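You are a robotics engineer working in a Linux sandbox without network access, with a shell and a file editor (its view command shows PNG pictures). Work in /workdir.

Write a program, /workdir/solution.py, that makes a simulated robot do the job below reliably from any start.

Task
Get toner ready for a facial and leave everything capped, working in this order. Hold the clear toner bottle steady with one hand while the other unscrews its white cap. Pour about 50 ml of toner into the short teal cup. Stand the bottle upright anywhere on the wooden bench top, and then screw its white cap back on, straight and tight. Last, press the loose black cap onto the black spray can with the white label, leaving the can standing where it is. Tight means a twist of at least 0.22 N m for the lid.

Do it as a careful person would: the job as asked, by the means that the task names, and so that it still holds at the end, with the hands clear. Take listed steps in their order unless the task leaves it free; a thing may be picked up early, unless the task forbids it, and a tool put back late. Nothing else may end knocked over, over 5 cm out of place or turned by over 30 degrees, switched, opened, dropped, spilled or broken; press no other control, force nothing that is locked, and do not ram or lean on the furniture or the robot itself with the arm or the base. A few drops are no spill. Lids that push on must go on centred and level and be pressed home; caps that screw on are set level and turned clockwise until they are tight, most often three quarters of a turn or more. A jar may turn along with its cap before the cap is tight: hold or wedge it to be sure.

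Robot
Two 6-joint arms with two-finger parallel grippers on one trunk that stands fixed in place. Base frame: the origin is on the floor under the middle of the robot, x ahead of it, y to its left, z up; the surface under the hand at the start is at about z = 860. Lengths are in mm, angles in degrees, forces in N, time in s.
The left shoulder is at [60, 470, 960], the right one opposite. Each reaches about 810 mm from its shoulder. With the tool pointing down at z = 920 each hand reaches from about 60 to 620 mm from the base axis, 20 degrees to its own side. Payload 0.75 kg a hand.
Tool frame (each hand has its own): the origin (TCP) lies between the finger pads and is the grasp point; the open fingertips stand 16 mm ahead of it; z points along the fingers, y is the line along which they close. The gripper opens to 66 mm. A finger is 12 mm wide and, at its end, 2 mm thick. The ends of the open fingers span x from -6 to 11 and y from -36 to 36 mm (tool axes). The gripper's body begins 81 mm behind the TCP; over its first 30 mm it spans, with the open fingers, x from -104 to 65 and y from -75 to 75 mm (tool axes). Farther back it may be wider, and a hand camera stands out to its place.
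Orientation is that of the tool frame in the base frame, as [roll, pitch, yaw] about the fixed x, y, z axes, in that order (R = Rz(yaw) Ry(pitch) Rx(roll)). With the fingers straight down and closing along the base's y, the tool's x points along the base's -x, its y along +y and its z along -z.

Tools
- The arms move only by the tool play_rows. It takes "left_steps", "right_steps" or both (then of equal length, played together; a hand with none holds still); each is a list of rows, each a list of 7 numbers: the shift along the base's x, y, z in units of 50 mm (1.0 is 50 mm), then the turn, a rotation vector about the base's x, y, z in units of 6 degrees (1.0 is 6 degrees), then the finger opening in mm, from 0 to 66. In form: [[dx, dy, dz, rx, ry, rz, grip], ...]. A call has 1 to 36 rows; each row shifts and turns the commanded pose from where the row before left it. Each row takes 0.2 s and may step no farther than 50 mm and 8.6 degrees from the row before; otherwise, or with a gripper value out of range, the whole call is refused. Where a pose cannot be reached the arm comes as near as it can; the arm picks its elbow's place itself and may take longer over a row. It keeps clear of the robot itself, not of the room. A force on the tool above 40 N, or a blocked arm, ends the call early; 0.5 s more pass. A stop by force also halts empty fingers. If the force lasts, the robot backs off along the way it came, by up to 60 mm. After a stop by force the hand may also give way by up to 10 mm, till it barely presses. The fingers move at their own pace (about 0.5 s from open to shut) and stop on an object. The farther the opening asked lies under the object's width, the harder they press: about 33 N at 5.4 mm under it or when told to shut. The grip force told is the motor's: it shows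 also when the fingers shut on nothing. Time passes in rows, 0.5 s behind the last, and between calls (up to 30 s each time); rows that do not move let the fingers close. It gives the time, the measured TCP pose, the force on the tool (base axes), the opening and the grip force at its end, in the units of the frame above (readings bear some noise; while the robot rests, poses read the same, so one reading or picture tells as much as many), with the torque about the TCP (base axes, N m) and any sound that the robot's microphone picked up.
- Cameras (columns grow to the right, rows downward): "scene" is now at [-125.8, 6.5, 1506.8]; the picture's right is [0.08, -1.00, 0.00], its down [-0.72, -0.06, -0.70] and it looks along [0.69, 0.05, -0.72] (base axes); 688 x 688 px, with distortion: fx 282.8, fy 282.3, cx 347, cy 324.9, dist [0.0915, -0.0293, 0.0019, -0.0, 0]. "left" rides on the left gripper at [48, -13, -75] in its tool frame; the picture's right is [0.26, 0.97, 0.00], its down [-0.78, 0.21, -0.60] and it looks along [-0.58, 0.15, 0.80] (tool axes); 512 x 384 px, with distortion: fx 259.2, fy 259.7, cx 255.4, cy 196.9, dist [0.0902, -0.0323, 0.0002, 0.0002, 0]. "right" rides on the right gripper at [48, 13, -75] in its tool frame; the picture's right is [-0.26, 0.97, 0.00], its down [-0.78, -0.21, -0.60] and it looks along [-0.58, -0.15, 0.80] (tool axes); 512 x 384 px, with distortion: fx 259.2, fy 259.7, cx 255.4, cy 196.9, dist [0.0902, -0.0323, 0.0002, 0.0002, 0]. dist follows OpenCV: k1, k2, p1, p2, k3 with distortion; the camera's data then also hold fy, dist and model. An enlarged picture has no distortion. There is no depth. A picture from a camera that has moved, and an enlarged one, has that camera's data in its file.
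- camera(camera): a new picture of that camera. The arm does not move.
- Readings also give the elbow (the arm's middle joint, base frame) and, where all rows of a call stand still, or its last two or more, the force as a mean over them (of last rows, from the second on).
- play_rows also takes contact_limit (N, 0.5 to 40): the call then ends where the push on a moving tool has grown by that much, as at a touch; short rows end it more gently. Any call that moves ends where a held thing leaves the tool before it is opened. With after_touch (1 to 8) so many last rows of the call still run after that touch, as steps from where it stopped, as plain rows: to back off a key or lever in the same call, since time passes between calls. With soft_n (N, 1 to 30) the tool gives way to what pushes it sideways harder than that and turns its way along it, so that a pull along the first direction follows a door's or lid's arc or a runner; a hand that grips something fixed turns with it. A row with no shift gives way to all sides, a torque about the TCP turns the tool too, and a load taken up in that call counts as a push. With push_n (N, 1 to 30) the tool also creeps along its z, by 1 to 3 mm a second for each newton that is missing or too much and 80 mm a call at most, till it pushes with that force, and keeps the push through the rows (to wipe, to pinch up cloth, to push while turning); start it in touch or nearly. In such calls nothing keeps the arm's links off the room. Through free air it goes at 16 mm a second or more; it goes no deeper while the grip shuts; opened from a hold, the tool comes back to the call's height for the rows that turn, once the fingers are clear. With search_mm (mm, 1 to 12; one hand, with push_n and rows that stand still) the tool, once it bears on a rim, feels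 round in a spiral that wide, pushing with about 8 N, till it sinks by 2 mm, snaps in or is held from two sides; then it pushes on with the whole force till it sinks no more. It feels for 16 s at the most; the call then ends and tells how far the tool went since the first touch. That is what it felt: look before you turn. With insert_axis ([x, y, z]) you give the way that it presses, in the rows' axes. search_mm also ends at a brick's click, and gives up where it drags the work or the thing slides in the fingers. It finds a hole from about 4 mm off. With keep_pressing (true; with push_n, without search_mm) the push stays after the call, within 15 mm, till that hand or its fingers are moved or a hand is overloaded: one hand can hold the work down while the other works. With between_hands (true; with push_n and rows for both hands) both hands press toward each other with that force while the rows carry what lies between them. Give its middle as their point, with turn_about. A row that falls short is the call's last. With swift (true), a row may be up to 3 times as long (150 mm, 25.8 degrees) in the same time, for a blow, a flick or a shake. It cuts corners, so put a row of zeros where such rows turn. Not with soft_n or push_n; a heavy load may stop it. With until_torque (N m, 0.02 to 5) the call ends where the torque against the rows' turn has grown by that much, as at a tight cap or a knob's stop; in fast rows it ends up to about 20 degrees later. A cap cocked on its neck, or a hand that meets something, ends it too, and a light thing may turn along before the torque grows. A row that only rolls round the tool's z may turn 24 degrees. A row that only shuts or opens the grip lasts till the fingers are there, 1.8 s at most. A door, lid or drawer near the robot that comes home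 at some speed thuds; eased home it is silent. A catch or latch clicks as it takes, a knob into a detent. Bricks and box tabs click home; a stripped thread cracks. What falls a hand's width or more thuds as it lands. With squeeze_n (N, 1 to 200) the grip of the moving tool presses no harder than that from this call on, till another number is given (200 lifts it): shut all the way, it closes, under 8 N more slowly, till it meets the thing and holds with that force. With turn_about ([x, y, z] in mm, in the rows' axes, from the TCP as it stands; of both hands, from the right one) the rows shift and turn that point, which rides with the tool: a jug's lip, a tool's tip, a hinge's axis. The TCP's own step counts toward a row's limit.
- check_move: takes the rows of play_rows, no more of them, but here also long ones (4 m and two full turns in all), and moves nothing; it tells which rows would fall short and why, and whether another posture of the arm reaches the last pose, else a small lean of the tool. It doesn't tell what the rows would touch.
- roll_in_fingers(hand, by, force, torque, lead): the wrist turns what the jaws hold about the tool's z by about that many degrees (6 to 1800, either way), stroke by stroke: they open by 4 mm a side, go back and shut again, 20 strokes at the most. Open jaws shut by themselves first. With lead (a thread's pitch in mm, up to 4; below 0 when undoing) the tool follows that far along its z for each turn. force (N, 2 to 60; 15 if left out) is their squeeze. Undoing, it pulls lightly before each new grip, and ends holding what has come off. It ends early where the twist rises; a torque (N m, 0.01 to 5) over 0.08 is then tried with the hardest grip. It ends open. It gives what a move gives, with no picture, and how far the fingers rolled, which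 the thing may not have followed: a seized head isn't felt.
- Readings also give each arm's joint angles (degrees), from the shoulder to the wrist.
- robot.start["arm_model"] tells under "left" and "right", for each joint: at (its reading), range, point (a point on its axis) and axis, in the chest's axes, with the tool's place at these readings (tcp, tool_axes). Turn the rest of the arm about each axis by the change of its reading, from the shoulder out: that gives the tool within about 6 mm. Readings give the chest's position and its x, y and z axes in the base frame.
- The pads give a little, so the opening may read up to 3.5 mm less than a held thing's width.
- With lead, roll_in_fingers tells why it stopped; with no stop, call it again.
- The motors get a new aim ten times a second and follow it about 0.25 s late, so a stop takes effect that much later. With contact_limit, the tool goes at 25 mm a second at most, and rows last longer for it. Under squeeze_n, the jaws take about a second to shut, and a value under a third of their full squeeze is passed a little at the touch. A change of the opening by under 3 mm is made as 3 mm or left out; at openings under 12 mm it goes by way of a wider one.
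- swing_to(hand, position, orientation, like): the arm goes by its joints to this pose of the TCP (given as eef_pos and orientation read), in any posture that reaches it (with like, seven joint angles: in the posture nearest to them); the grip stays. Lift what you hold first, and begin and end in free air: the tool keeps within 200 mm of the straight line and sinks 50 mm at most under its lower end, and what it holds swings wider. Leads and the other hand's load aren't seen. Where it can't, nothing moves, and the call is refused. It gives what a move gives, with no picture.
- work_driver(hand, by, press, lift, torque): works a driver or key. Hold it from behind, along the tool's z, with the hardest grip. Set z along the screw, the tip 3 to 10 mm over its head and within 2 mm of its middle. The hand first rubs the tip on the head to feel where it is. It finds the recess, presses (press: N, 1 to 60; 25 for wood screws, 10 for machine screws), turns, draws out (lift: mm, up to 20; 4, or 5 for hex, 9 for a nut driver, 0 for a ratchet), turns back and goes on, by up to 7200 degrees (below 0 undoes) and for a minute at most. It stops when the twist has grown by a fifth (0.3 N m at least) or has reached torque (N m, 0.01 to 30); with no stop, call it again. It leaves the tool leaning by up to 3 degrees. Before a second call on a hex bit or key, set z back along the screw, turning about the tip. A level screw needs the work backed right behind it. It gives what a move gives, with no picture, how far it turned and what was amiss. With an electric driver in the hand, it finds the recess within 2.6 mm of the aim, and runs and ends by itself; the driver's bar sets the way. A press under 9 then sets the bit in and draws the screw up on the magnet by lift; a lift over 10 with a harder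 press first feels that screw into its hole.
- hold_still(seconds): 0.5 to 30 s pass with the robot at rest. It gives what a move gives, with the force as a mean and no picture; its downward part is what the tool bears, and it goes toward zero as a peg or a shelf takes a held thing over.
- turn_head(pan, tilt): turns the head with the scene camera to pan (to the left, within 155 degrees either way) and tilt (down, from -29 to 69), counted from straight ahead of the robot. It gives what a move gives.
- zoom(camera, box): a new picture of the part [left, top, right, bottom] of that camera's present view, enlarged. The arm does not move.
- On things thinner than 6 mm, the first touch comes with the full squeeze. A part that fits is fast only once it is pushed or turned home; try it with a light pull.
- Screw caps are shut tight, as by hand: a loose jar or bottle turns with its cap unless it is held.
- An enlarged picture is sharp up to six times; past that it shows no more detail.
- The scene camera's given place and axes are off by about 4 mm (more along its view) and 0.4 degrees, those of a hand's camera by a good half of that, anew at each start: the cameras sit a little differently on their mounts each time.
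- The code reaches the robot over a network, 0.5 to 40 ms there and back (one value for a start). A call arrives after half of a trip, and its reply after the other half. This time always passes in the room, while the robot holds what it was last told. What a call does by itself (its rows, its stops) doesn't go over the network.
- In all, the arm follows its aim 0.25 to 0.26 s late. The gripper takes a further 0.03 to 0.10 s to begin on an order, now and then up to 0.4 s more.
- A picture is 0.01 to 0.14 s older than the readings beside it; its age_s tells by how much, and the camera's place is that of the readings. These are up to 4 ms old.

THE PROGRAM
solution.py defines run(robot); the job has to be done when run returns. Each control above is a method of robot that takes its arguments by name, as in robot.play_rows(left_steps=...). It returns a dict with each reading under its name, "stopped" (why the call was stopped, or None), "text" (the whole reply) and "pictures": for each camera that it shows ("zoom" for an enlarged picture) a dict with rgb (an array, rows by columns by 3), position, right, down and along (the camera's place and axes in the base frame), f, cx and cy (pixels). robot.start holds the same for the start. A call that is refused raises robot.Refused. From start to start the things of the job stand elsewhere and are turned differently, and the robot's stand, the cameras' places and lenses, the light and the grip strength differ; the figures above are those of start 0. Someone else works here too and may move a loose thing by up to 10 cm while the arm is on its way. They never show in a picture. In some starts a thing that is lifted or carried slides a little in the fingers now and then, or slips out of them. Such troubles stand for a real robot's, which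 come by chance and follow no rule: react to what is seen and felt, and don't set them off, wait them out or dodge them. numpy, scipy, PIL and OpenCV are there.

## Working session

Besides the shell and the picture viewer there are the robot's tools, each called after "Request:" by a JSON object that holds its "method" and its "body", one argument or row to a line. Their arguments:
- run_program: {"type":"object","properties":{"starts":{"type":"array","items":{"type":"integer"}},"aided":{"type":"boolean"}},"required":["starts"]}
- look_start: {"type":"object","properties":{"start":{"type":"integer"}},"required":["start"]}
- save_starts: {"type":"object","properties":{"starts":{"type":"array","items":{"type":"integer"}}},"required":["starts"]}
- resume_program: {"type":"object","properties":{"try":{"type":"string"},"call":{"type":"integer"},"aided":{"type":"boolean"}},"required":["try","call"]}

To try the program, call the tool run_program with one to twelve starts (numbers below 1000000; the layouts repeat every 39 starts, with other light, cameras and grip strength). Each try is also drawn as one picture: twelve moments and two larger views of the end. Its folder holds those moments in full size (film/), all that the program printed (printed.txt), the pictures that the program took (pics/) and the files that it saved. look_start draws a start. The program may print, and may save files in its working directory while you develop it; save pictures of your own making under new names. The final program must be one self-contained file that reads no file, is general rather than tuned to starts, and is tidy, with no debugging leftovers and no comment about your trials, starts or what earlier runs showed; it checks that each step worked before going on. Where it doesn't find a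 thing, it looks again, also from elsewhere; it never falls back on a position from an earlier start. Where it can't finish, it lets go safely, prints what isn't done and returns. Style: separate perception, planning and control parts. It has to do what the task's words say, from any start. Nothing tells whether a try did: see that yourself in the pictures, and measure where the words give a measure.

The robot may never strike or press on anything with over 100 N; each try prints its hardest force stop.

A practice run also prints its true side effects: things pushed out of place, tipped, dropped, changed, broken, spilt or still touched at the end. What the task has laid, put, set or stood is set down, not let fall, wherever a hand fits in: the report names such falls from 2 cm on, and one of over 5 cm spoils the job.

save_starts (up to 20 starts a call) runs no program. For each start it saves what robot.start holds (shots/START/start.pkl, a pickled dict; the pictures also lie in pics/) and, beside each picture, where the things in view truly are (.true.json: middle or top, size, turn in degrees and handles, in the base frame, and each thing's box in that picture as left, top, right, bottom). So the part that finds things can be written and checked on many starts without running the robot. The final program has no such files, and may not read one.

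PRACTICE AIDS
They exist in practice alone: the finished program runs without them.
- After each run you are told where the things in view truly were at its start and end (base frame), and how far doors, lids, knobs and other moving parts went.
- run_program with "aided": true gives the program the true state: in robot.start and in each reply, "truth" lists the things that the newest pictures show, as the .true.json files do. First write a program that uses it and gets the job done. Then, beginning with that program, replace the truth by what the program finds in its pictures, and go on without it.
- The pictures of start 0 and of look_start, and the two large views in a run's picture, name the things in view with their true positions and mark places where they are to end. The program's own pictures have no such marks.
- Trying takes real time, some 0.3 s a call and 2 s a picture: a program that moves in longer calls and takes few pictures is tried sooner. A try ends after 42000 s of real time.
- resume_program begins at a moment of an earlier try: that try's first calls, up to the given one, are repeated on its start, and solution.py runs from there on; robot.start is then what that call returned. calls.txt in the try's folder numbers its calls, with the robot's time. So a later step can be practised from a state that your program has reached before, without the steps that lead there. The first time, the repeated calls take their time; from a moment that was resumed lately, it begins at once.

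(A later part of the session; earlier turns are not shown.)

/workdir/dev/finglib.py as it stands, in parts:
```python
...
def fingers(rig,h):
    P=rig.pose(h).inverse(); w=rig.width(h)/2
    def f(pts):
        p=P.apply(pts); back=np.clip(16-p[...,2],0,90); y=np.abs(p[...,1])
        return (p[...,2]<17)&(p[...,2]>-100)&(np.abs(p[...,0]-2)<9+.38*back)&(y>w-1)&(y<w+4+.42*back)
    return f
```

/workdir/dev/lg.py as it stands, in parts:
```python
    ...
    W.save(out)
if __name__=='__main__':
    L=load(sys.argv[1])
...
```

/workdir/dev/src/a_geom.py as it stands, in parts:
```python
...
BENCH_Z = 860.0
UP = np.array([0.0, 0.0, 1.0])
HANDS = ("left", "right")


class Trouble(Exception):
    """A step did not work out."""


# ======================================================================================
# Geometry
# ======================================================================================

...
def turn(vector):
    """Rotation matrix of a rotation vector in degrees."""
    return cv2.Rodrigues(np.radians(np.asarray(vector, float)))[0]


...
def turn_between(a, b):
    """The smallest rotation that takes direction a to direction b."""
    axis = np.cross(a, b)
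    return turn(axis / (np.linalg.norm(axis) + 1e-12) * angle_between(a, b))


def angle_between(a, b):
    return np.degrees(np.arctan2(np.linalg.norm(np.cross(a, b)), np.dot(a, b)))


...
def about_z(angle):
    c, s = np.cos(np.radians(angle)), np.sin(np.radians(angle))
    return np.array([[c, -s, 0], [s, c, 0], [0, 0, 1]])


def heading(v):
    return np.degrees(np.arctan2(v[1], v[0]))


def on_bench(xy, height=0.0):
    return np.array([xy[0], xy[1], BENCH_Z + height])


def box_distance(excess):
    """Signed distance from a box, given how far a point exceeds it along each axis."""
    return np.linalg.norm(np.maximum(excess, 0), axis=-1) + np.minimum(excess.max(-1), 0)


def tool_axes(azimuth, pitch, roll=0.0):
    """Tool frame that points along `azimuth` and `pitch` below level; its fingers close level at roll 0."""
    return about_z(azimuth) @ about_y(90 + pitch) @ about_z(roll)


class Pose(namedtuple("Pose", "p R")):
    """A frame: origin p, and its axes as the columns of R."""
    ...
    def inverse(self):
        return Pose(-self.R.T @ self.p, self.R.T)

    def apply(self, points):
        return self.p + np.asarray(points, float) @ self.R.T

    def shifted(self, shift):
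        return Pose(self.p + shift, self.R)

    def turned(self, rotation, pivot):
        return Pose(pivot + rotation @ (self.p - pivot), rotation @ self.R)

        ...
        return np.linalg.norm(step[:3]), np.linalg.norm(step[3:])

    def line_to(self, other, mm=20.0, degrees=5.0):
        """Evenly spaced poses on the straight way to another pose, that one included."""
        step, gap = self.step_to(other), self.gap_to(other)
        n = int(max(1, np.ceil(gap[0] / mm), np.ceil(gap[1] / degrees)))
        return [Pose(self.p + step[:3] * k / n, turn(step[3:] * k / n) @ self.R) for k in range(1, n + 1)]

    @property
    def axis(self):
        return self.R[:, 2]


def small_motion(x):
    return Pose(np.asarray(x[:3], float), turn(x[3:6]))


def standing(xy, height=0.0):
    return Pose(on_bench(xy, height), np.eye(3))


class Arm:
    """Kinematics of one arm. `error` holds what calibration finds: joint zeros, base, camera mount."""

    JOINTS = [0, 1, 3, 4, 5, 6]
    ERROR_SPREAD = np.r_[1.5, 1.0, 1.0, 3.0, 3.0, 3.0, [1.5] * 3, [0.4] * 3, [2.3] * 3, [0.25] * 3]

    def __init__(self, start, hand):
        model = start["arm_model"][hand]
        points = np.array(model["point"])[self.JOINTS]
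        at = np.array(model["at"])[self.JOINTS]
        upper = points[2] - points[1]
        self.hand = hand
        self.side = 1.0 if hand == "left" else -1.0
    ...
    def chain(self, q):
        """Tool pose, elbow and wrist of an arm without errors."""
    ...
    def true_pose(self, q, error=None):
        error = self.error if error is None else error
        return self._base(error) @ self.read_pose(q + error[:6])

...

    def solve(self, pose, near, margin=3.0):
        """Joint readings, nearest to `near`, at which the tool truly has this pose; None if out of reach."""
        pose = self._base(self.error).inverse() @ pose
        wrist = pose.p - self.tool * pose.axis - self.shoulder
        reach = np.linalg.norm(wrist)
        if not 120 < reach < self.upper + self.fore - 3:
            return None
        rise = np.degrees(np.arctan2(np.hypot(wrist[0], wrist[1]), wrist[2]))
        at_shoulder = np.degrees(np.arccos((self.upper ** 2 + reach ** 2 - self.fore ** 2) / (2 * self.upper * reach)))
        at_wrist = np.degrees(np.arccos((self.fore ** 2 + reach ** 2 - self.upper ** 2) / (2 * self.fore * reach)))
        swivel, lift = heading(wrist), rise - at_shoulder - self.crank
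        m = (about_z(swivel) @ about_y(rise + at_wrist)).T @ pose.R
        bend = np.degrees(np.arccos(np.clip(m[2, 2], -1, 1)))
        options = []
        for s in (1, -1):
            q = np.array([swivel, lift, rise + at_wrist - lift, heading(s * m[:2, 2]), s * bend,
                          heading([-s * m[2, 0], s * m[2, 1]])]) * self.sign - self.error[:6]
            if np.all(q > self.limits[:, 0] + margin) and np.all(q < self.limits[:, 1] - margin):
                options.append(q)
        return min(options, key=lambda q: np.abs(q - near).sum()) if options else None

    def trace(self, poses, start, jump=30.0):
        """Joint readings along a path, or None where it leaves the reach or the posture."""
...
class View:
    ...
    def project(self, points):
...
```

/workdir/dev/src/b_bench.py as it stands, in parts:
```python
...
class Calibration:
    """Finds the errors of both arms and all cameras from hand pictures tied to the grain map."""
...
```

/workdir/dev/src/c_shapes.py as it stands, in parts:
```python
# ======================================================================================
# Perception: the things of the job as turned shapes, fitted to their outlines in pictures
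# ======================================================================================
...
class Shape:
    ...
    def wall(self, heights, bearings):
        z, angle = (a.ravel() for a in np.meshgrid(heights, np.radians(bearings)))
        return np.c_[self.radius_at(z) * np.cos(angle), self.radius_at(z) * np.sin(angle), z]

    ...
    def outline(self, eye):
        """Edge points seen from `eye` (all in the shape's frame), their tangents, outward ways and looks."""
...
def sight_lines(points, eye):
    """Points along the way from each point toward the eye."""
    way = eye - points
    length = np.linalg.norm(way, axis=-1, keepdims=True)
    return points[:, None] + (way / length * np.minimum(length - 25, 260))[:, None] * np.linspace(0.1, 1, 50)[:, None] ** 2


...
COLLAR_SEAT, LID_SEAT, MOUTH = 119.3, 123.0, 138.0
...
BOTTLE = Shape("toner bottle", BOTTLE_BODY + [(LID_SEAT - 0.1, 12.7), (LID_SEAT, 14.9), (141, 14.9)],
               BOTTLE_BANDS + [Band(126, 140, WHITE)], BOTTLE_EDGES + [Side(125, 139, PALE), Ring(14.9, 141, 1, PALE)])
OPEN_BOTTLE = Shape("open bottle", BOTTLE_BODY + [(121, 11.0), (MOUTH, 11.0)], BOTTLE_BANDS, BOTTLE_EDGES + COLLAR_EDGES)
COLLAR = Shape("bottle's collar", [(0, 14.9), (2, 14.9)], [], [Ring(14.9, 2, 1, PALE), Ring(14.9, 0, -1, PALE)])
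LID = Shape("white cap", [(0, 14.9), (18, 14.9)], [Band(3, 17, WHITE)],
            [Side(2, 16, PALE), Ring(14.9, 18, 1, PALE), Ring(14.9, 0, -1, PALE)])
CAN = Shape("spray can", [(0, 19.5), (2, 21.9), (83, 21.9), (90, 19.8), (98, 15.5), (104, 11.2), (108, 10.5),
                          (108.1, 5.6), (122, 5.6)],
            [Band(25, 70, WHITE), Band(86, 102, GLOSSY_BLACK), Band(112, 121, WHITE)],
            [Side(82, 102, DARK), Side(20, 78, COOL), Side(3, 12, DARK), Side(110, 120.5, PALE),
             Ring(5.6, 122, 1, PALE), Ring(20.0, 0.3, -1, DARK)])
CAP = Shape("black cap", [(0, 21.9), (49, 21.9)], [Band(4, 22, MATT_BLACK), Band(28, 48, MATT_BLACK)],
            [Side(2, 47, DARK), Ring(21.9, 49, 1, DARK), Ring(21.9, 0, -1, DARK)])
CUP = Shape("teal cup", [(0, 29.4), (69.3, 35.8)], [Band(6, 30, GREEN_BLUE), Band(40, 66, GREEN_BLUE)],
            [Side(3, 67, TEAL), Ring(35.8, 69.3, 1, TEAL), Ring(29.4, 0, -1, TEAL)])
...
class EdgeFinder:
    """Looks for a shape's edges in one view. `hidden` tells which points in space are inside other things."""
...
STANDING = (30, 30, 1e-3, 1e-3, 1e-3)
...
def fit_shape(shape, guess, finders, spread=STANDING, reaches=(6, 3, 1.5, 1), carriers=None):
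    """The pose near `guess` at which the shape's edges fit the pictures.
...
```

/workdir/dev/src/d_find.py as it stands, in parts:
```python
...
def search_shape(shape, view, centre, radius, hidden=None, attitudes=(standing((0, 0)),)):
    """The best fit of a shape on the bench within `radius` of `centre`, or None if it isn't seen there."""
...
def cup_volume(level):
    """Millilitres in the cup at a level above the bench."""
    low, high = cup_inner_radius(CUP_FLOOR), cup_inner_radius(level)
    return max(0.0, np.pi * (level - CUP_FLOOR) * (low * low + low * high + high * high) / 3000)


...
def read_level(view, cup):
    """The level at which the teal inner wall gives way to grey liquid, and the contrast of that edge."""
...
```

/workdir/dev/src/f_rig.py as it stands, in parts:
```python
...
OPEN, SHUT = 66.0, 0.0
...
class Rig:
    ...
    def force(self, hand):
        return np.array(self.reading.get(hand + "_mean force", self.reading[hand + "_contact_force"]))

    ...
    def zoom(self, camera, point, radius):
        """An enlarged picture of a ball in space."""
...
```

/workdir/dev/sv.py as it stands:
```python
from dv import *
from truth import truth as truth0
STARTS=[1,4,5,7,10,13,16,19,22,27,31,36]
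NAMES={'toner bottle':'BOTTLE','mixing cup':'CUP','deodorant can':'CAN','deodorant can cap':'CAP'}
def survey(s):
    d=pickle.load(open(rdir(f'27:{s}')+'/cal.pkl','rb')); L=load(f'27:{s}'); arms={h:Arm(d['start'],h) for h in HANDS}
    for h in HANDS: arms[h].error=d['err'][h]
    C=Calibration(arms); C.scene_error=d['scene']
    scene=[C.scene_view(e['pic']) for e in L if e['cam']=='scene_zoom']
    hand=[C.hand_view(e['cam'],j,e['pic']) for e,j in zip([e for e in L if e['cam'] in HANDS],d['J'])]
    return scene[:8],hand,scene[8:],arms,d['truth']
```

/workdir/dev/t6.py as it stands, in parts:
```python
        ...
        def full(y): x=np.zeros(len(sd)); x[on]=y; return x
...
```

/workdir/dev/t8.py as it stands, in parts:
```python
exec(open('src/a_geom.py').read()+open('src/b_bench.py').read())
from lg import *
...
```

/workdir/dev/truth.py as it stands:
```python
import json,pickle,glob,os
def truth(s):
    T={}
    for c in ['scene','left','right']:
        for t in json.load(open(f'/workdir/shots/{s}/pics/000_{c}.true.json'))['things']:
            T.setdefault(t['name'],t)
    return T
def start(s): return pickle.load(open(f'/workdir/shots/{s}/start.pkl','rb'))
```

```bash
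cd /workdir/dev; grep -rhoE "stopped in row [0-9]+ \([a-z]+ hand\): [^(]{0,90}" ../runs/*/dbg.txt ../runs/*/printed.txt 2>/dev/null | sed 's/row [0-9]*/row/' | sort | uniq -c | head
python3 - <<'EOF'
s=open('src/a_geom.py').read()
s=s.replace('''class Trouble(Exception):
    """A step did not work out."""
''','''class Trouble(Exception):
    """A step did not work out."""


class Stopped(Trouble):
    """The robot ended a motion early."""
''')
s=s.replace('HANDS = ("left", "right")','HANDS = ("left", "right")\nOTHER = {"left": "right", "right": "left"}\nOPEN, SHUT = 66.0, 0.0')
s=s.replace('''    def solve(self, pose, near, margin=3.0):
        """Joint readings, nearest to `near`, at which the tool truly has this pose; None if out of reach."""
''','''    def give(self, q, force):
        """By how much more the commands must lead the joints for the tool to exert a force."""
        pose = self.read_pose(q)
        levers = np.array([self.read_pose(q + 0.01 * joint).p - pose.p for joint in np.eye(6)]) / np.radians(0.01)
        return self.COMPLIANCE * (levers @ force) / 1000

    def postures(self, pose, margin=3.0):
        """All joint readings at which the tool truly has this pose."""
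''')
s=s.replace('''        if not 120 < reach < self.upper + self.fore - 3:
            return None''','''        if not 120 < reach < self.upper + self.fore - 3:
            return []''')
s=s.replace('''        return min(options, key=lambda q: np.abs(q - near).sum()) if options else None
''','''        return options

    def solve(self, pose, near, margin=3.0):
        return min(self.postures(pose, margin), key=lambda q: np.abs(q - near).sum(), default=None)
''')
s=s.replace('''    ERROR_SPREAD =''','''    COMPLIANCE = np.array([0.2, 0.24, 0.12, 0.42, 0.42, 0.42])  # degrees per N m
    ERROR_SPREAD =''')
s=s.replace('''    @property
    def axis(self):
        return self.R[:, 2]
''','''    @property
    def axis(self):
        return self.R[:, 2]

    @property
    def azimuth(self):
        """Where a tool with level jaws points, seen from above."""
        return heading(self.R[:, 1]) - 90
''')
s=s.replace('''def standing(xy, height=0.0):
    return Pose(on_bench(xy, height), np.eye(3))
''','''def standing(xy, height=0.0, azimuth=0.0):
    return Pose(on_bench(xy, height), about_z(azimuth))


def joint_line(a, b, step):
    """Evenly spaced joint readings from a to b, b included."""
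    return list(np.linspace(a, b, int(np.abs(b - a).max() / step) + 2)[1:])
''')
open('src/a_geom.py','w').write(s)
s=open('src/c_shapes.py').read()
s=s.replace("np.minimum(length - 25, 260))[:, None] * np.linspace(0.1, 1, 50)[:, None] ** 2","np.minimum(length - 25, 450))[:, None] * np.linspace(0.075, 1, 56)[:, None] ** 2")
open('src/c_shapes.py','w').write(s)
EOF
cat > src/d_world.py <<'EOF'
# ======================================================================================
# Perception: what is where
# ======================================================================================

# A held thing: its shape, and its pose in the tool's frame.
Load = namedtuple("Load", "shape grip")


def box_skin(box):
    lines = [np.linspace(low, high, 2 + int((high - low) / 19)) for low, high in box]
    points = np.stack(np.meshgrid(*lines), -1).reshape(-1, 3)
    return points[np.isclose(points[..., None], box).any((1, 2))]


class Body:
    """The room that an arm takes up at given joints."""

    # Finger rail, motor, bracket and camera, in the tool's frame.
    BOXES = np.array([(-28, 28, -76, 76, -98, -72), (-38, 32, -27, 27, -140, -75), (-112, -35, -25, 25, -140, -95),
                      (30, 65, -25, 25, -92, -70)], float).reshape(-1, 3, 2)
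    SKIN = np.concatenate([box_skin(box) for box in BOXES])

    def __init__(self, arm, q, width, load=None):
        self.tool, self.width, self.load = arm.true_pose(q), width, load
        _, elbow, wrist = arm.chain(q + arm.error[:6])
        self.links = [(arm.shoulder, elbow, 45.0), (elbow, wrist, 40.0), (wrist, self.tool.apply([0, 0, -150]), 38.0)]

    @staticmethod
    def finger_size(back):
        """Half the breadth, and the thickness, of a finger this far behind its tip."""
        return 8.5 + 0.3 * back, 3.0 + 0.34 * back

    def balls(self):
        """Middles and radii of balls that cover hand and arm, without the fingers."""
        middles = [self.tool.apply(self.SKIN)] + [np.linspace(a, b, 9) for a, b, _ in self.links]
        return np.concatenate(middles), np.r_[np.zeros(len(self.SKIN)), np.repeat([r for _, _, r in self.links], 9)]

    def finger_points(self):
        back, across, outer, side = (a.ravel() for a in np.meshgrid([0, 15, 32, 50, 70], [-1, 0, 1], [0, 1], [-1, 1]))
        breadth, thickness = self.finger_size(back)
        return self.tool.apply(np.c_[2 + across * breadth, side * (self.width / 2 + outer * thickness), 16 - back])

    def load_points(self):
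        return (self.tool @ self.load.grip).apply(self.load.shape.skin) if self.load else np.empty((0, 3))

    def distance(self, points, ignored=()):
        local = self.tool.inverse().apply(points)
        back, aside = 16 - local[..., 2], np.abs(local[..., 1]) - self.width / 2
        breadth, thickness = self.finger_size(np.clip(back, 0, 88))
        parts = [box_distance(np.stack([np.abs(local[..., 0] - 2) - breadth, np.maximum(-aside, aside - thickness),
                                        np.maximum(-back, back - 88)], -1))]
        parts += [box_distance(np.maximum(box[:, 0] - local, local - box[:, 1])) for box in self.BOXES]
        for a, b, radius in self.links:
            along = np.clip((points - a) @ (b - a) / ((b - a) @ (b - a)), 0, 1)
            parts.append(np.linalg.norm(points - a - along[..., None] * (b - a), axis=-1) - radius)
        if self.load and self.load.shape not in ignored:
            parts.append(self.load.shape.distance(self.load.grip.inverse().apply(local)))
        return np.min(parts, 0)


class World:
    """What is known of the things on the bench and in the hands."""

    def __init__(self, rig):
        self.rig = rig
        self.places = {}
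        self.loads = dict.fromkeys(HANDS)
        self.clutter = None

    def body(self, hand):
        return Body(self.rig.arms[hand], self.rig.joints(hand), self.rig.width(hand), self.loads[hand])

    def held_pose(self, hand):
        return self.rig.pose(hand) @ self.loads[hand].grip

    def distance(self, points, ignored=()):
        """How far points are from the known things on the bench."""
        return np.min([np.full(points.shape[:-1], 1e3)] + [shape.distance(place.inverse().apply(points))
                                                          for shape, place in self.places.items() if shape not in ignored], 0)

    def hider(self, ignored=(), bodies=None):
        """A test for points that lie inside the arms or the known things."""
        bodies = [self.body(hand) for hand in HANDS] if bodies is None else bodies
        return lambda points: np.min([self.distance(points, ignored)] + [body.distance(points, ignored) for body in bodies], 0) < 1


def visible_share(shape, pose, view, hidden):
    points = pose.apply(shape.outline(pose.inverse().apply(view.pose.p))[0])[::3]
    return np.mean(view.inside(view.project(points), 6) & ~hidden(sight_lines(points, view.pose.p)).any(1))


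class Eyes:
    """Takes pictures, without moving the arms, and keeps the world up to date."""

    TILES = [(x, y) for x in (340, 560) for y in (-260, 0, 260, 480)]
    SLIDE = (2.5, 0.7, 6, 1, 5)  # a held thing hardly shifts or tips toward a finger

    def __init__(self, rig, world):
        self.rig, self.world = rig, world

    def tiles(self):
        return [self.rig.zoom("scene", on_bench(tile), 150) for tile in self.TILES]

    def close_up(self, camera, shape, pose):
        return self.rig.zoom(camera, pose.apply([0, 0, shape.height / 2]), np.hypot(shape.height / 2, shape.radius) + 14)

    def look(self, shape, guess, cameras=("scene",), spread=STANDING, within=()):
        """The shape's pose near a guess, by the first camera that shows it; None if none does."""
        hidden = self.world.hider((shape, *within))
        for camera in cameras:
            if visible_share(shape, guess, self.rig.lens(camera), hidden) > 0.3:
                finder = EdgeFinder(self.close_up(camera, shape, guess), hidden)
                fit = fit_shape(shape, guess, [finder], spread, reaches=(8, 4, 2, 1))
                if fit.support > 0.6 and fit.share > 0.25:
                    return fit.pose
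        return None

    def search(self, shape, views, centres, radius, attitudes=(standing((0, 0)),)):
        """The likeliest pose of a shape in these views, or None."""
        hidden = self.world.hider((shape,))
        fits = [search_shape(shape, view, centre, radius, hidden, attitudes) for view, centre in zip(views, centres)]
        fits = [fit for fit in fits if fit and self.world.distance(fit.pose.apply([0, 0, shape.height / 2]), (shape,)) > 8]
        return max(fits, key=lambda fit: fit.support * min(fit.share, 0.7)).pose if fits else None

    def search_around(self, shape, point, camera="scene", **options):
        return self.search(shape, [self.rig.zoom(camera, on_bench(point, shape.height / 2), 190)], [point], 140, **options)

    def doubtful(self):
        """The things on the bench that are in plain view of the scene camera, but not where they were."""
        if not self.world.places:
            return []
        middles = np.array([place.apply([0, 0, shape.height / 2]) for shape, place in self.world.places.items()])
        centre = (middles.min(0) + middles.max(0)) / 2
        view = self.rig.zoom("scene", centre, np.linalg.norm(middles - centre, axis=1).max() + 90)
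        shapes = []
        for shape, place in self.world.places.items():
            hidden = self.world.hider((shape,))
            if visible_share(shape, place, view, hidden) > 0.45:
                fit = fit_shape(shape, place, [EdgeFinder(view, hidden)], reaches=(5, 2.5, 1.5))
                if fit.support < 0.6 or np.linalg.norm(fit.pose.p - place.p) > 5:
                    shapes.append(shape)
        return shapes

    def check_grip(self, hand, cameras=("scene",)):
        """Measures anew how the held thing sits in the fingers; tells whether it was seen."""
        shape, grip = self.world.loads[hand]
        tool, hidden = self.rig.pose(hand), self.world.hider((shape,))
        finders = [EdgeFinder(self.close_up(camera, shape, tool @ grip), hidden) for camera in cameras
                   if visible_share(shape, tool @ grip, self.rig.lens(camera), hidden) > 0.2]
        fit = fit_shape(shape, grip, finders, self.SLIDE, (10, 5, 2.5, 1.5, 1), [tool] * len(finders))
        if fit.support > 0.5:
            self.world.loads[hand] = Load(shape, fit.pose)
        return fit.support > 0.5

    def volume(self, camera, cup):
        """Millilitres in the cup (0 if no liquid shows) and its pose in this view; None if it has gone."""
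        view = self.close_up(camera, CUP, cup)
        fit = fit_shape(CUP, cup, [EdgeFinder(view, self.world.hider((CUP,)))], (8, 8, 3, 0.3, 0.3))
        if fit.support < 0.5:
            return None
        level, contrast = read_level(view, fit.pose)
        return cup_volume(level) if contrast > 0.17 else 0.0, fit.pose


EOF
cat > src/e_plan.py <<'EOF'
# ======================================================================================
# Planning: grasps, spots, ways and the pour, by reach and clearance
# ======================================================================================

# How a thing is taken: TCP height, run-in along the fingers, opening before, and opening read when held.
Grasp = namedtuple("Grasp", "height run_in opening width")
GRASPS = {BOTTLE: Grasp(66, 80, OPEN, 47.5), OPEN_BOTTLE: Grasp(66, 80, OPEN, 47.5),
          LID: Grasp(20.5, 45, 46, 28.2), CAP: Grasp(34, 70, OPEN, 41.9)}
HOLD_PITCH = 10        # low enough for the other hand to turn above the bottle
LIFT = 30              # things are lifted straight by this much before they are carried
CAP_HOVER, CAP_REST = 134.0, 91.5
LEAST_CLEARANCE, AMPLE_CLEARANCE = 6.0, 30.0

# The joints at which a straight approach begins, and the tool pose at which it ends.
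Approach = namedtuple("Approach", "joints tool")


def grasp_pose(shape, place, azimuth, pitch):
    return Pose(place.apply([0, 0, GRASPS[shape].height]), tool_axes(azimuth, pitch))


def backed(tool, distance):
    return tool.shifted(-distance * tool.axis)


def nominal_load(shape, pitch):
    return Load(shape, grasp_pose(shape, standing((0, 0)), 0, pitch).inverse() @ standing((0, 0)))


def holding(load, xy, height, azimuth):
    """The tool pose, pointing along `azimuth`, at which a held thing is upright at this place."""
    hand = load.grip.inverse()
    return standing(xy, height, azimuth - hand.azimuth) @ hand


def strain(q):
    """How awkward a posture is: wrist nearly straight, arm nearly stretched, or a joint near its end."""
    return 0.5 * (max(0, 28 - abs(q[4])) + max(0, 35 - q[2]) + max(0, abs(q[3]) - 115) + max(0, abs(q[5]) - 145))


def best_of(options, judge):
    """The best plan among options (cost, arguments...). `judge` gives (clearance, further cost, plan) or None."""
    best, best_worth = None, -np.inf
    for cost, *arguments in sorted(options, key=lambda option: option[0]):
        if AMPLE_CLEARANCE - cost <= best_worth:
            break
        verdict = judge(*arguments)
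        if verdict and verdict[0] >= LEAST_CLEARANCE:
            worth = min(verdict[0], AMPLE_CLEARANCE) - cost - verdict[1]
            if worth > best_worth:
                best, best_worth = verdict[2], worth
    return best


class Pour(namedtuple("Pour", "cup azimuth side heights joints")):
    """The bottle tips about the level line along `azimuth`, to one `side`, with its lip over the cup."""

    TILTS = (35, 50, 65, 80, 95, 110)

    def tool(self, load, tilt, height=None):
        height = np.interp(tilt, self.TILTS, self.heights) if height is None else height
        along = about_z(self.azimuth)[:, 0]
        forward = self.side * np.cross(along, UP)
        lip = self.cup.p - 8 * forward + height * UP
        upright = holding(load, lip - 11 * forward, height - MOUTH, self.azimuth)
        return upright.turned(turn(self.side * tilt * along), lip)


class Planner:
    def __init__(self, rig, world):
        self.rig, self.world, self.arms = rig, world, rig.arms

    # ---- checks

    def radial(self, hand, point):
        return heading(point[:2] - self.arms[hand].shoulder[:2])

    def reach(self, hand, point):
        return np.linalg.norm(point[:2] - self.arms[hand].shoulder[:2])

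    def clearance(self, bodies, ignored=(), others=(), aloft=False):
        """The least gap between an arm in these states and the bench, things, clutter and other arms."""
        middles, radii = (np.concatenate(part) for part in zip(*[body.balls() for body in bodies]))
        ends = np.concatenate([np.r_[body.finger_points(), body.load_points()] for body in bodies])
        floor = (middles[:, 2] - radii).min() + 8 if not aloft else min((middles[:, 2] - radii).min(), ends[:, 2].min()) + 5
        points, radii = np.r_[middles, ends], np.r_[radii, np.zeros(len(ends))]
        gaps = [self.world.distance(points, ignored), self.world.clutter.distance(points) + 6]
        gaps += [other.distance(points) for other in others]
        return min(floor - BENCH_Z, (np.min(gaps, 0) - radii).min())

    def path(self, hand, poses, bend=0):
        """Joints along straight moves through these poses, with the wrist well bent (to one side, if given)."""
        arm, paths = self.arms[hand], []
        line = [pose for a, b in zip(poses, poses[1:]) for pose in a.line_to(b, 30, 10)]
        for first in arm.postures(poses[0]):
            rest = arm.trace(line, first, jump=25) if first[4] * bend >= 0 else None
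            if rest is not None and min(abs(q[4]) for q in [first, *rest]) > 11 and np.abs([first, *rest]).max() < 168:
                paths.append([first, *rest])
        return min(paths, key=lambda path: abs(path[0][3]) + abs(path[0][5]), default=None)

    def assess(self, hand, poses, width, load=None, bend=0, ignored=(), others=()):
        """Clearance, strain and joints of straight moves through these poses; None if they can't be made."""
        path = self.path(hand, poses, bend)
        if path is None:
            return None
        bodies = [Body(self.arms[hand], q, width, load) for q in path]
        return self.clearance(bodies, ignored, others), max(map(strain, path)), path

    def bend(self, hand):
        return np.sign(self.rig.joints(hand)[4])

    # ---- ways through free air

    def raised(self, hand, q, level):
        """Joints in the same posture with the TCP at least `level` above the bench."""
        arm = self.arms[hand]
        pose = arm.true_pose(q)
        rise = BENCH_Z + level - pose.p[2]
        if rise <= 0:
            return q
        higher = arm.solve(pose.shifted(rise * UP), q)
        if higher is not None and higher[4] * np.sign(q[4]) > 14 and np.abs(higher - q).max() < 50:
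            return higher
        return q - np.degrees(rise / max(self.reach(hand, pose.p), 300)) * np.eye(6)[1]

    def route(self, hand, goal):
        """Four joint readings from here to `goal`: up, across and down, no higher than needed."""
        arm, start, load = self.arms[hand], self.rig.joints(hand), self.world.loads[hand]
        others = [self.world.body(OTHER[hand])]

        def bodies(path):
            return [Body(arm, q, self.rig.width(hand), load) for q in path]

        def gap(path):
            return self.clearance(bodies(path), (), others, aloft=True)

        for wish in (25, 12):
            first, last = min(wish, gap([start]) - 4), min(wish, gap([goal]) - 4)
            across = 60 if start[4] * goal[4] < 0 else wish
            for level in range(40, 441, 40):
                way = [start, self.raised(hand, start, level), self.raised(hand, goal, level), goal]
                legs = [[a, *joint_line(a, b, 2.5)] for a, b in zip(way, way[1:])]
                if gap(legs[1]) < across or gap(legs[0]) < first or gap(legs[2]) < last:
                    continue
                if load is None or max(angle_between((body.tool @ load.grip).axis, UP) for body in bodies(legs[1])) < 45 \
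                        or load.shape is not OPEN_BOTTLE:
                    return way
        raise Trouble(f"there is no clear way for the {hand} hand")

    # ---- taking and setting down

    def taking(self, hand, shape, place, azimuth, pitch, bend=0, others=()):
        tool, grasp = grasp_pose(shape, place, azimuth, pitch), GRASPS[shape]
        verdict = self.assess(hand, [backed(tool, grasp.run_in), tool, tool.shifted(LIFT * UP)], grasp.opening,
                              None, bend, (shape,), others)
        return verdict and (*verdict[:2], Approach(verdict[2][0], tool))

    def setting(self, hand, load, xy, azimuth, bend, others=()):
        tool, grasp = holding(load, xy, 0, azimuth), GRASPS[load.shape]
        down = self.assess(hand, [tool.shifted(LIFT * UP), tool], grasp.opening, load, bend, (load.shape,), others)
        away = down and self.assess(hand, [tool, backed(tool, grasp.run_in)], grasp.opening, None, bend, (load.shape,), others)
        return away and (min(down[0], away[0]), max(down[1], away[1]), Approach(down[2][0], tool))

    def take(self, hand, shape, pitches, bend=0):
        """How to take a standing thing; the first of the pitches is preferred."""
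        place = self.world.places[shape]
        others = [self.world.body(OTHER[hand])]
        return best_of([(0.1 * abs(aside) + 0.6 * abs(pitch - pitches[0]), self.radial(hand, place.p) + aside, pitch)
                        for aside in range(-80, 81, 10) for pitch in pitches],
                       lambda azimuth, pitch: self.taking(hand, shape, place, azimuth, pitch, bend, others))

    def spots(self, room):
        """Points of the bench top with this much free room around them."""
        x, y = np.meshgrid(np.arange(self.world.clutter.front + 60, 600, 20), np.arange(-380, 400, 20))
        points = np.c_[x.ravel(), y.ravel(), np.full(x.size, BENCH_Z + 10)]
        return points[np.minimum(self.world.distance(points), self.world.clutter.distance(points)) > room]

    def put_aside(self, hand):
        """Where and how to set the held thing down, near by and out of the way."""
        load, here = self.world.loads[hand], self.rig.pose(hand)
        others, bend = [self.world.body(OTHER[hand])], self.bend(hand)
        spots = self.spots(load.shape.radius + 30)
        crowding = np.maximum(0, 110 - np.minimum(self.world.distance(spots), others[0].distance(spots + 50 * UP)))
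        return best_of([(0.03 * np.linalg.norm((spot - here.p)[:2]) + 0.3 * crowd + 0.05 * max(0, self.reach(hand, spot) - 450)
                         + 0.1 * abs(aside), spot, self.radial(hand, spot) + aside)
                        for spot, crowd in zip(spots, crowding) for aside in (-40, -20, 0, 20, 40)],
                       lambda spot, azimuth: self.setting(hand, load, spot, azimuth, bend, others))

    # ---- the bottle

    def turning(self, xy, holder):
        """How the right hand comes down on the bottle's neck, wound up for a stroke, while `holder` has the bottle."""
        tool = Pose(on_bench(xy, LID_SEAT + GRASPS[LID].height), tool_axes(self.radial("right", xy) - 75, 90))
        verdict = self.assess("right", [backed(tool, GRASPS[LID].run_in), tool], GRASPS[LID].opening,
                              ignored=(BOTTLE, OPEN_BOTTLE), others=[holder])
        return verdict and (*verdict[:2], Approach(verdict[2][0], tool))

    def work_spot(self):
        """Where and how to stand the held bottle so that the right hand can work on its cap, in plain view."""
        load, bend, scene = self.world.loads["left"], self.bend("left"), self.rig.lens("scene")
        spots = self.spots(load.shape.radius + 25)
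        spots = spots[[330 < self.reach("right", spot) < 560 for spot in spots]]
        crowding = np.maximum(0, 90 - self.world.distance(spots))

        def judge(spot, azimuth):
            setting = self.setting("left", load, spot, azimuth, bend)
            hold = setting and self.taking("left", load.shape, standing(spot), azimuth, HOLD_PITCH, -1)
            if not hold or min(setting[0], hold[0]) < LEAST_CLEARANCE:
                return None
            holder = Body(self.arms["left"], self.arms["left"].solve(hold[2].tool, hold[2].joints), GRASPS[BOTTLE].width)
            turning = self.turning(spot, holder)
            seen = visible_share(COLLAR, standing(spot, COLLAR_SEAT), scene, self.world.hider(bodies=[holder]))
            return turning and (min(setting[0], hold[0], turning[0] + 15),
                                max(setting[1], hold[1]) + turning[1] + 60 * (1 - seen) + self.hindrance(spot), setting[2])

        return best_of([(0.04 * abs(self.reach("right", spot) - 480) + 0.03 * max(0, self.reach("left", spot) - 600)
                         + 0.2 * crowd + 0.1 * abs(aside), spot, self.radial("left", spot) + aside)
                        for spot, crowd in zip(spots, crowding) for aside in range(-45, 46, 15)], judge)

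    def hindrance(self, spot):
        """How much a bottle at this spot would be in the right hand's way to the can and its cap."""
        cost = 0.0
        for shape in {CAN, CAP} & set(self.world.places):
            place = self.world.places[shape].p
            behind, aside, _ = (place - spot) @ about_z(self.radial("right", place))
            cost += 0.2 * max(0, 100 - abs(aside)) * (0 < behind < 170)
        return cost

    def lid_azimuth(self, xy):
        """How to turn the hand with the white cap over the neck so that the scene camera sees cap and collar."""
        load, scene, holder = self.world.loads["right"], self.rig.lens("scene"), self.world.body("left")

        def judge(azimuth):
            tool = holding(load, xy, MOUTH + 3, azimuth)
            verdict = self.assess("right", [tool.shifted(LIFT * UP), tool], GRASPS[LID].width, bend=self.bend("right"))
            if verdict is None:
                return None
            hidden = self.world.hider((OPEN_BOTTLE,), [holder, Body(self.arms["right"], verdict[2][-1], GRASPS[LID].width)])
            seen = visible_share(LID, tool @ load.grip, scene, hidden) + visible_share(COLLAR, standing(xy, COLLAR_SEAT), scene, hidden)
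            return AMPLE_CLEARANCE, 40 * (2 - seen), Approach(verdict[2][0], tool)

        return best_of([(0.05 * abs(wound - 80), self.radial("right", xy) + wound) for wound in range(-60, 141, 10)], judge)

    # ---- the pour

    def pour(self):
        load, cup, bend = self.world.loads["left"], self.world.places[CUP], self.bend("left")
        skin = np.r_[Body.SKIN, load.grip.apply(load.shape.skin)]

        def lip_height(plan, tilt):
            lowest = plan.tool(load, tilt, 92).apply(skin)
            for rise in range(0, 120, 5):
                points = lowest + rise * UP
                if points[:, 2].min() > BENCH_Z + 16 and CUP.distance(points - cup.p).min() > 13:
                    break
            return 92 + rise

        def judge(azimuth, side, extra):
            plan = Pour(cup, azimuth, side, None, None)
            plan = plan._replace(heights=[lip_height(plan, tilt) + extra for tilt in Pour.TILTS])
            verdict = self.assess("left", [plan.tool(load, tilt) for tilt in Pour.TILTS], GRASPS[BOTTLE].width, load, bend, (CUP,))
            return verdict and (*verdict[:2], plan._replace(joints=verdict[2]))

        return best_of([(0.08 * abs(aside) + 8 * (side < 0) + 0.5 * extra, self.radial("left", cup.p) + aside, side, extra)
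                        for aside in range(-90, 91, 10) for side in (1, -1) for extra in (0, 20, 45)], judge)

    def viewpoint(self, hand, target, elevations, points, others):
        """Joints at which a hand's camera sees these points, from near the first of the elevations."""
        arm, lens = self.arms[hand], self.rig.lens(hand)
        mount = self.rig.pose(hand).inverse() @ lens.pose
        rays = lens.rays([(lens.centre[0], row) for row in (90, 190, 270)]) @ lens.pose.R

        def judge(elevation, distance, azimuth, ray, spin):
            sight = tool_axes(azimuth, elevation, spin)
            camera = Pose(target - distance * sight[:, 2], sight @ turn_between(mount.R @ ray, UP) @ mount.R)
            q = arm.solve(camera @ mount.inverse(), np.zeros(6), margin=8)
            if q is None or abs(q[4]) < 14:
                return None
            body = Body(arm, q, OPEN)
            seen = 1 - self.world.hider((CUP,), [body, *others])(sight_lines(points, camera.p)).any(1).mean()
            return seen > 0.6 and (self.clearance([body], (), others) - 25, strain(q) + 40 * (1 - seen), q)

        return best_of([(0.8 * abs(elevation - elevations[0]) + 0.02 * distance + 0.1 * abs(aside) + 0.02 * abs(spin) + k,
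                         elevation, distance, self.radial(hand, target) + aside, ray, spin)
                        for elevation in elevations for distance in (260, 340, 420, 500) for aside in (-40, -20, 0, 20, 40)
                        for k, ray in enumerate(rays) for spin in (-150, -110, -60, 0, 60, 110, 150)], judge)

    def watch(self, pour):
        """Joints at which the right camera looks into the cup, past the pouring bottle."""
        cup, load = pour.cup, self.world.loads["left"]
        others = [Body(self.arms["left"], q, GRASPS[BOTTLE].width, load) for q in pour.joints[2::3]]
        inside = cup.apply(CUP.wall([CUP.height], np.arange(0, 360, 30)) * [0.8, 0.8, 1])
        behind = (inside - cup.p) @ about_z(self.radial("right", cup.p))[:, 0]
        return self.viewpoint("right", cup.p + 45 * UP, (52, 48, 44, 40, 37), inside[behind < 8], others)

    # ---- the can

    def capping(self, hand, load, azimuth, bend, others=()):
        can = self.world.places[CAN].p
        tool = holding(load, can, CAP_REST, azimuth)
        down = self.assess(hand, [holding(load, can, CAP_HOVER + 20, azimuth), tool], OPEN, load, bend, (CAN, CAP), others)
        away = down and self.assess(hand, [tool, backed(tool, GRASPS[CAP].run_in)], OPEN, None, bend, (CAN, CAP), others)
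        return away and (min(down[0], away[0]), max(down[1], away[1]), Approach(down[2][0], tool))

    def cap_over_can(self, hand):
        load, bend, others = self.world.loads[hand], self.bend(hand), [self.world.body(OTHER[hand])]
        return best_of([(0.1 * abs(aside), self.radial(hand, self.world.places[CAN].p) + aside) for aside in range(-70, 71, 10)],
                       lambda azimuth: self.capping(hand, load, azimuth, bend, others))

    def take_cap(self):
        """Which hand takes the black cap, and how, so that it can also press it onto the can."""
        cap, can = self.world.places[CAP], self.world.places[CAN]

        def judge(hand, pitch, bend):
            def keep(verdict):
                return verdict and (*verdict[:2], verdict)

            asides, load = range(-70, 71, 10), nominal_load(CAP, pitch)
            taking = best_of([(0.1 * abs(aside), self.radial(hand, cap.p) + aside) for aside in asides],
                             lambda azimuth: keep(self.taking(hand, CAP, cap, azimuth, pitch, bend)))
            capping = taking and best_of([(0.1 * abs(aside), self.radial(hand, can.p) + aside) for aside in asides],
                                         lambda azimuth: keep(self.capping(hand, load, azimuth, bend)))
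            return capping and (min(taking[0], capping[0]), max(taking[1], capping[1]), (hand, taking[2]))

        return best_of([(0.15 * abs(pitch - 60) + 0.01 * self.reach(hand, can.p), hand, pitch, bend)
                        for hand in HANDS for pitch in (75, 67, 60, 52, 45, 38, 32, 28) for bend in (1, -1)], judge)


EOF
cat > t26.py <<'EOF'
from sv import *
from truth import start
import time,sys
exec(open('src/f_rig.py').read())
class Fake(Rig):
    def __init__(s,st):
        s.robot=type('R',(),{'start':st}); s.arms={h:Arm(st,h) for h in HANDS}; s.calibration=Calibration(s.arms); s.lenses=dict(st['pictures'])
        s.q={h:np.array([-28,-29,100,0,109,-28.]) for h in HANDS}; s.w=dict.fromkeys(HANDS,66.)
    def joints(s,h): return s.q[h]
    def read_pose(s,h): return s.arms[h].read_pose(s.q[h])
    def width(s,h): return s.w[h]
class Cl:
    def __init__(s,dx,dy):
        s.front=232+dx; s.c=[(596+dx,123+dy,60,140),(610+dx,-20+dy,42,110),(590+dx,190+dy,25,100),(692+dx,-56+dy,55,80),(690+dx,350+dy,60,45)]+[(650+dx,169+32*k+dy,10,55) for k in range(4)]
    def distance(s,p): return np.min([box_distance(np.stack([np.hypot(p[...,0]-x,p[...,1]-y)-r,p[...,2]-860-h],-1)) for x,y,r,h in s.c],0)
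def layout(s):
    T=truth0(s); ref={'measuring jug':(596,123),'deodorant can cap':(380,-200),'rinsing beaker':(610,-20),'battery tester':(690,350),'care bench top':(660,70),'cleaning sponge':(545,-730)}
    n=[k for k in ref if k in T][0]; c=T[n].get('centre') or T[n].get('top'); d=np.array(c[:2])-ref[n]
    P={globals()[k]:standing(T[n]['centre']) for n,k in NAMES.items() if n in T}; P.setdefault(CAP,standing(d+(380,-200))); return P,d
def sim(s,shift=None):
    P,d=layout(s); rig=Fake(start(s)); W=World(rig); W.places=P; W.clutter=Cl(*d); pl=Planner(rig,W); out=[]; park=rig.q['left'].copy()
    if shift: shift(W)
    def go(h,q): way=pl.route(h,q); rig.q[h]=q; return int(rig.arms[h].true_pose(way[1]).p[2]-860)
    def to(h,p): rig.q[h]=rig.arms[h].solve(p,rig.q[h])
    def take(h,S,a):
        go(h,a.joints); to(h,a.tool); W.loads[h]=Load(S,a.tool.inverse()@standing(W.places.pop(S).p,0,a.tool.azimuth)); rig.w[h]=GRASPS[S].width
    def lift(h,d=30): to(h,rig.pose(h).shifted(d*UP))
    def put(h,a): go(h,a.joints); to(h,a.tool); S=W.loads[h].shape; W.places[S]=standing(W.held_pose(h).p); W.loads[h]=None; rig.w[h]=GRASPS[S].opening; return W.places[S].p[:2].round()
    def back(h,d): to(h,backed(rig.pose(h),d))
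    def desc(h,a,p): return '%d/%d'%(np.degrees(np.arcsin(-a.tool.axis[2])).round(),(a.tool.azimuth-pl.radial(h,p)+180)%360-180)
    st='take'
    try:
        a=pl.take('left',BOTTLE,(10,20,30,40)); out.append('B'+desc('left',a,a.tool.p)); take('left',BOTTLE,a); lift('left')
        st='spot'; a=pl.work_spot(); w=put('left',a); out.append(f'W{w}'+desc('left',a,a.tool.p))
        back('left',80); st='hold'; take('left',BOTTLE,Approach(*pl.taking('left',BOTTLE,W.places[BOTTLE],a.tool.azimuth,10,-1)[2]))
        st='turn'; a=pl.turning(w,W.body('left'))[2]; go('right',a.joints); to('right',a.tool); out.append('q6=%d'%rig.q['right'][5]); rig.q['right'][5]=-75
        W.loads['left']=Load(OPEN_BOTTLE,W.loads['left'].grip); W.loads['right']=nominal_load(LID,90); rig.w['right']=28; lift('right',45)
        st='aside'; out.append('L%s'%put('right',pl.put_aside('right'))); back('right',45); rig.w['right']=66
        st='pour'; lift('left'); p=pl.pour(); out.append('P%d/%d h%d'%((p.azimuth-pl.radial('left',p.cup.p)),p.side,p.heights[3])); go('left',p.joints[0])
        st='watch'; q=pl.watch(p); go('right',q); e=rig.lens('right').pose.p-p.cup.p-45*UP; out.append('E%d/%d'%(90-angle_between(e,UP),np.linalg.norm(e))); go('right',park)
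        st='spot2'; a=pl.work_spot(); w=put('left',a); out.append(f'W{w}'); back('left',80); take('left',OPEN_BOTTLE,pl.taking('left',OPEN_BOTTLE,W.places[OPEN_BOTTLE],a.tool.azimuth,10,-1)[2])
        st='lid'; take('right',LID,pl.take('right',LID,(90,))); lift('right'); a=pl.lid_azimuth(w); go('right',a.joints); out.append('q6=%d'%a.joints[5])
        W.loads=dict.fromkeys(HANDS); W.places[BOTTLE]=standing(w); rig.w=dict.fromkeys(HANDS,66.); back('left',80); go('right',park); go('left',park)
        st='cap'; h,a=pl.take_cap(); out.append(h+desc(h,a,a.tool.p)); take(h,CAP,a); lift(h); st='can'; a=pl.cap_over_can(h); go(h,a.joints); out.append(desc(h,a,a.tool.p))
    except (Trouble,TypeError,AttributeError) as e: out.append(f'FAIL {st} {e}'[:70]); out.append({k.name[-6:]:v.p[:2].round().tolist() for k,v in W.places.items()})
    return out
if __name__=='__main__':
    for s in map(int,sys.argv[1:]):
        t=time.time(); print(s,*sim(s),'t%.0f'%(time.time()-t),flush=True)
EOF
python3 t26.py 0 1 2 3
```

```text
      9 stopped in row (right hand): the force on the tool changed by as much as was asked; the commanded pose now lies on the 
      5 stopped in row (right hand): the force on the tool passed its limit at 40 N 
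      1 stopped in row (right hand): the held thing left the tool; the commanded pose is now the measured one ['stopped in row 
0 B20/0 W[292. -40.]20/-15 q6=75 L[ 292. -300.] P0/1 h97 E52/260 W[312. -60.] q6=-89 right52/-30 52/-10 t12
1 B20/0 W[342. -40.]20/-15 q6=75 L[ 342. -260.] P0/1 h97 E48/499 W[342. -60.] q6=-140 right60/0 60/0 t6
2 B20/0 W[292.  -0.]20/0 q6=75 L[ 292. -260.] P0/1 h97 E47/500 W[292.   0.] q6=-80 right60/-19 60/50 t9
3 B10/0 W[312. -60.]10/0 q6=74 L[ 292. -260.] P0/1 h97 E44/499 W[312. -60.] q6=-140 right60/20 60/0 t8
```

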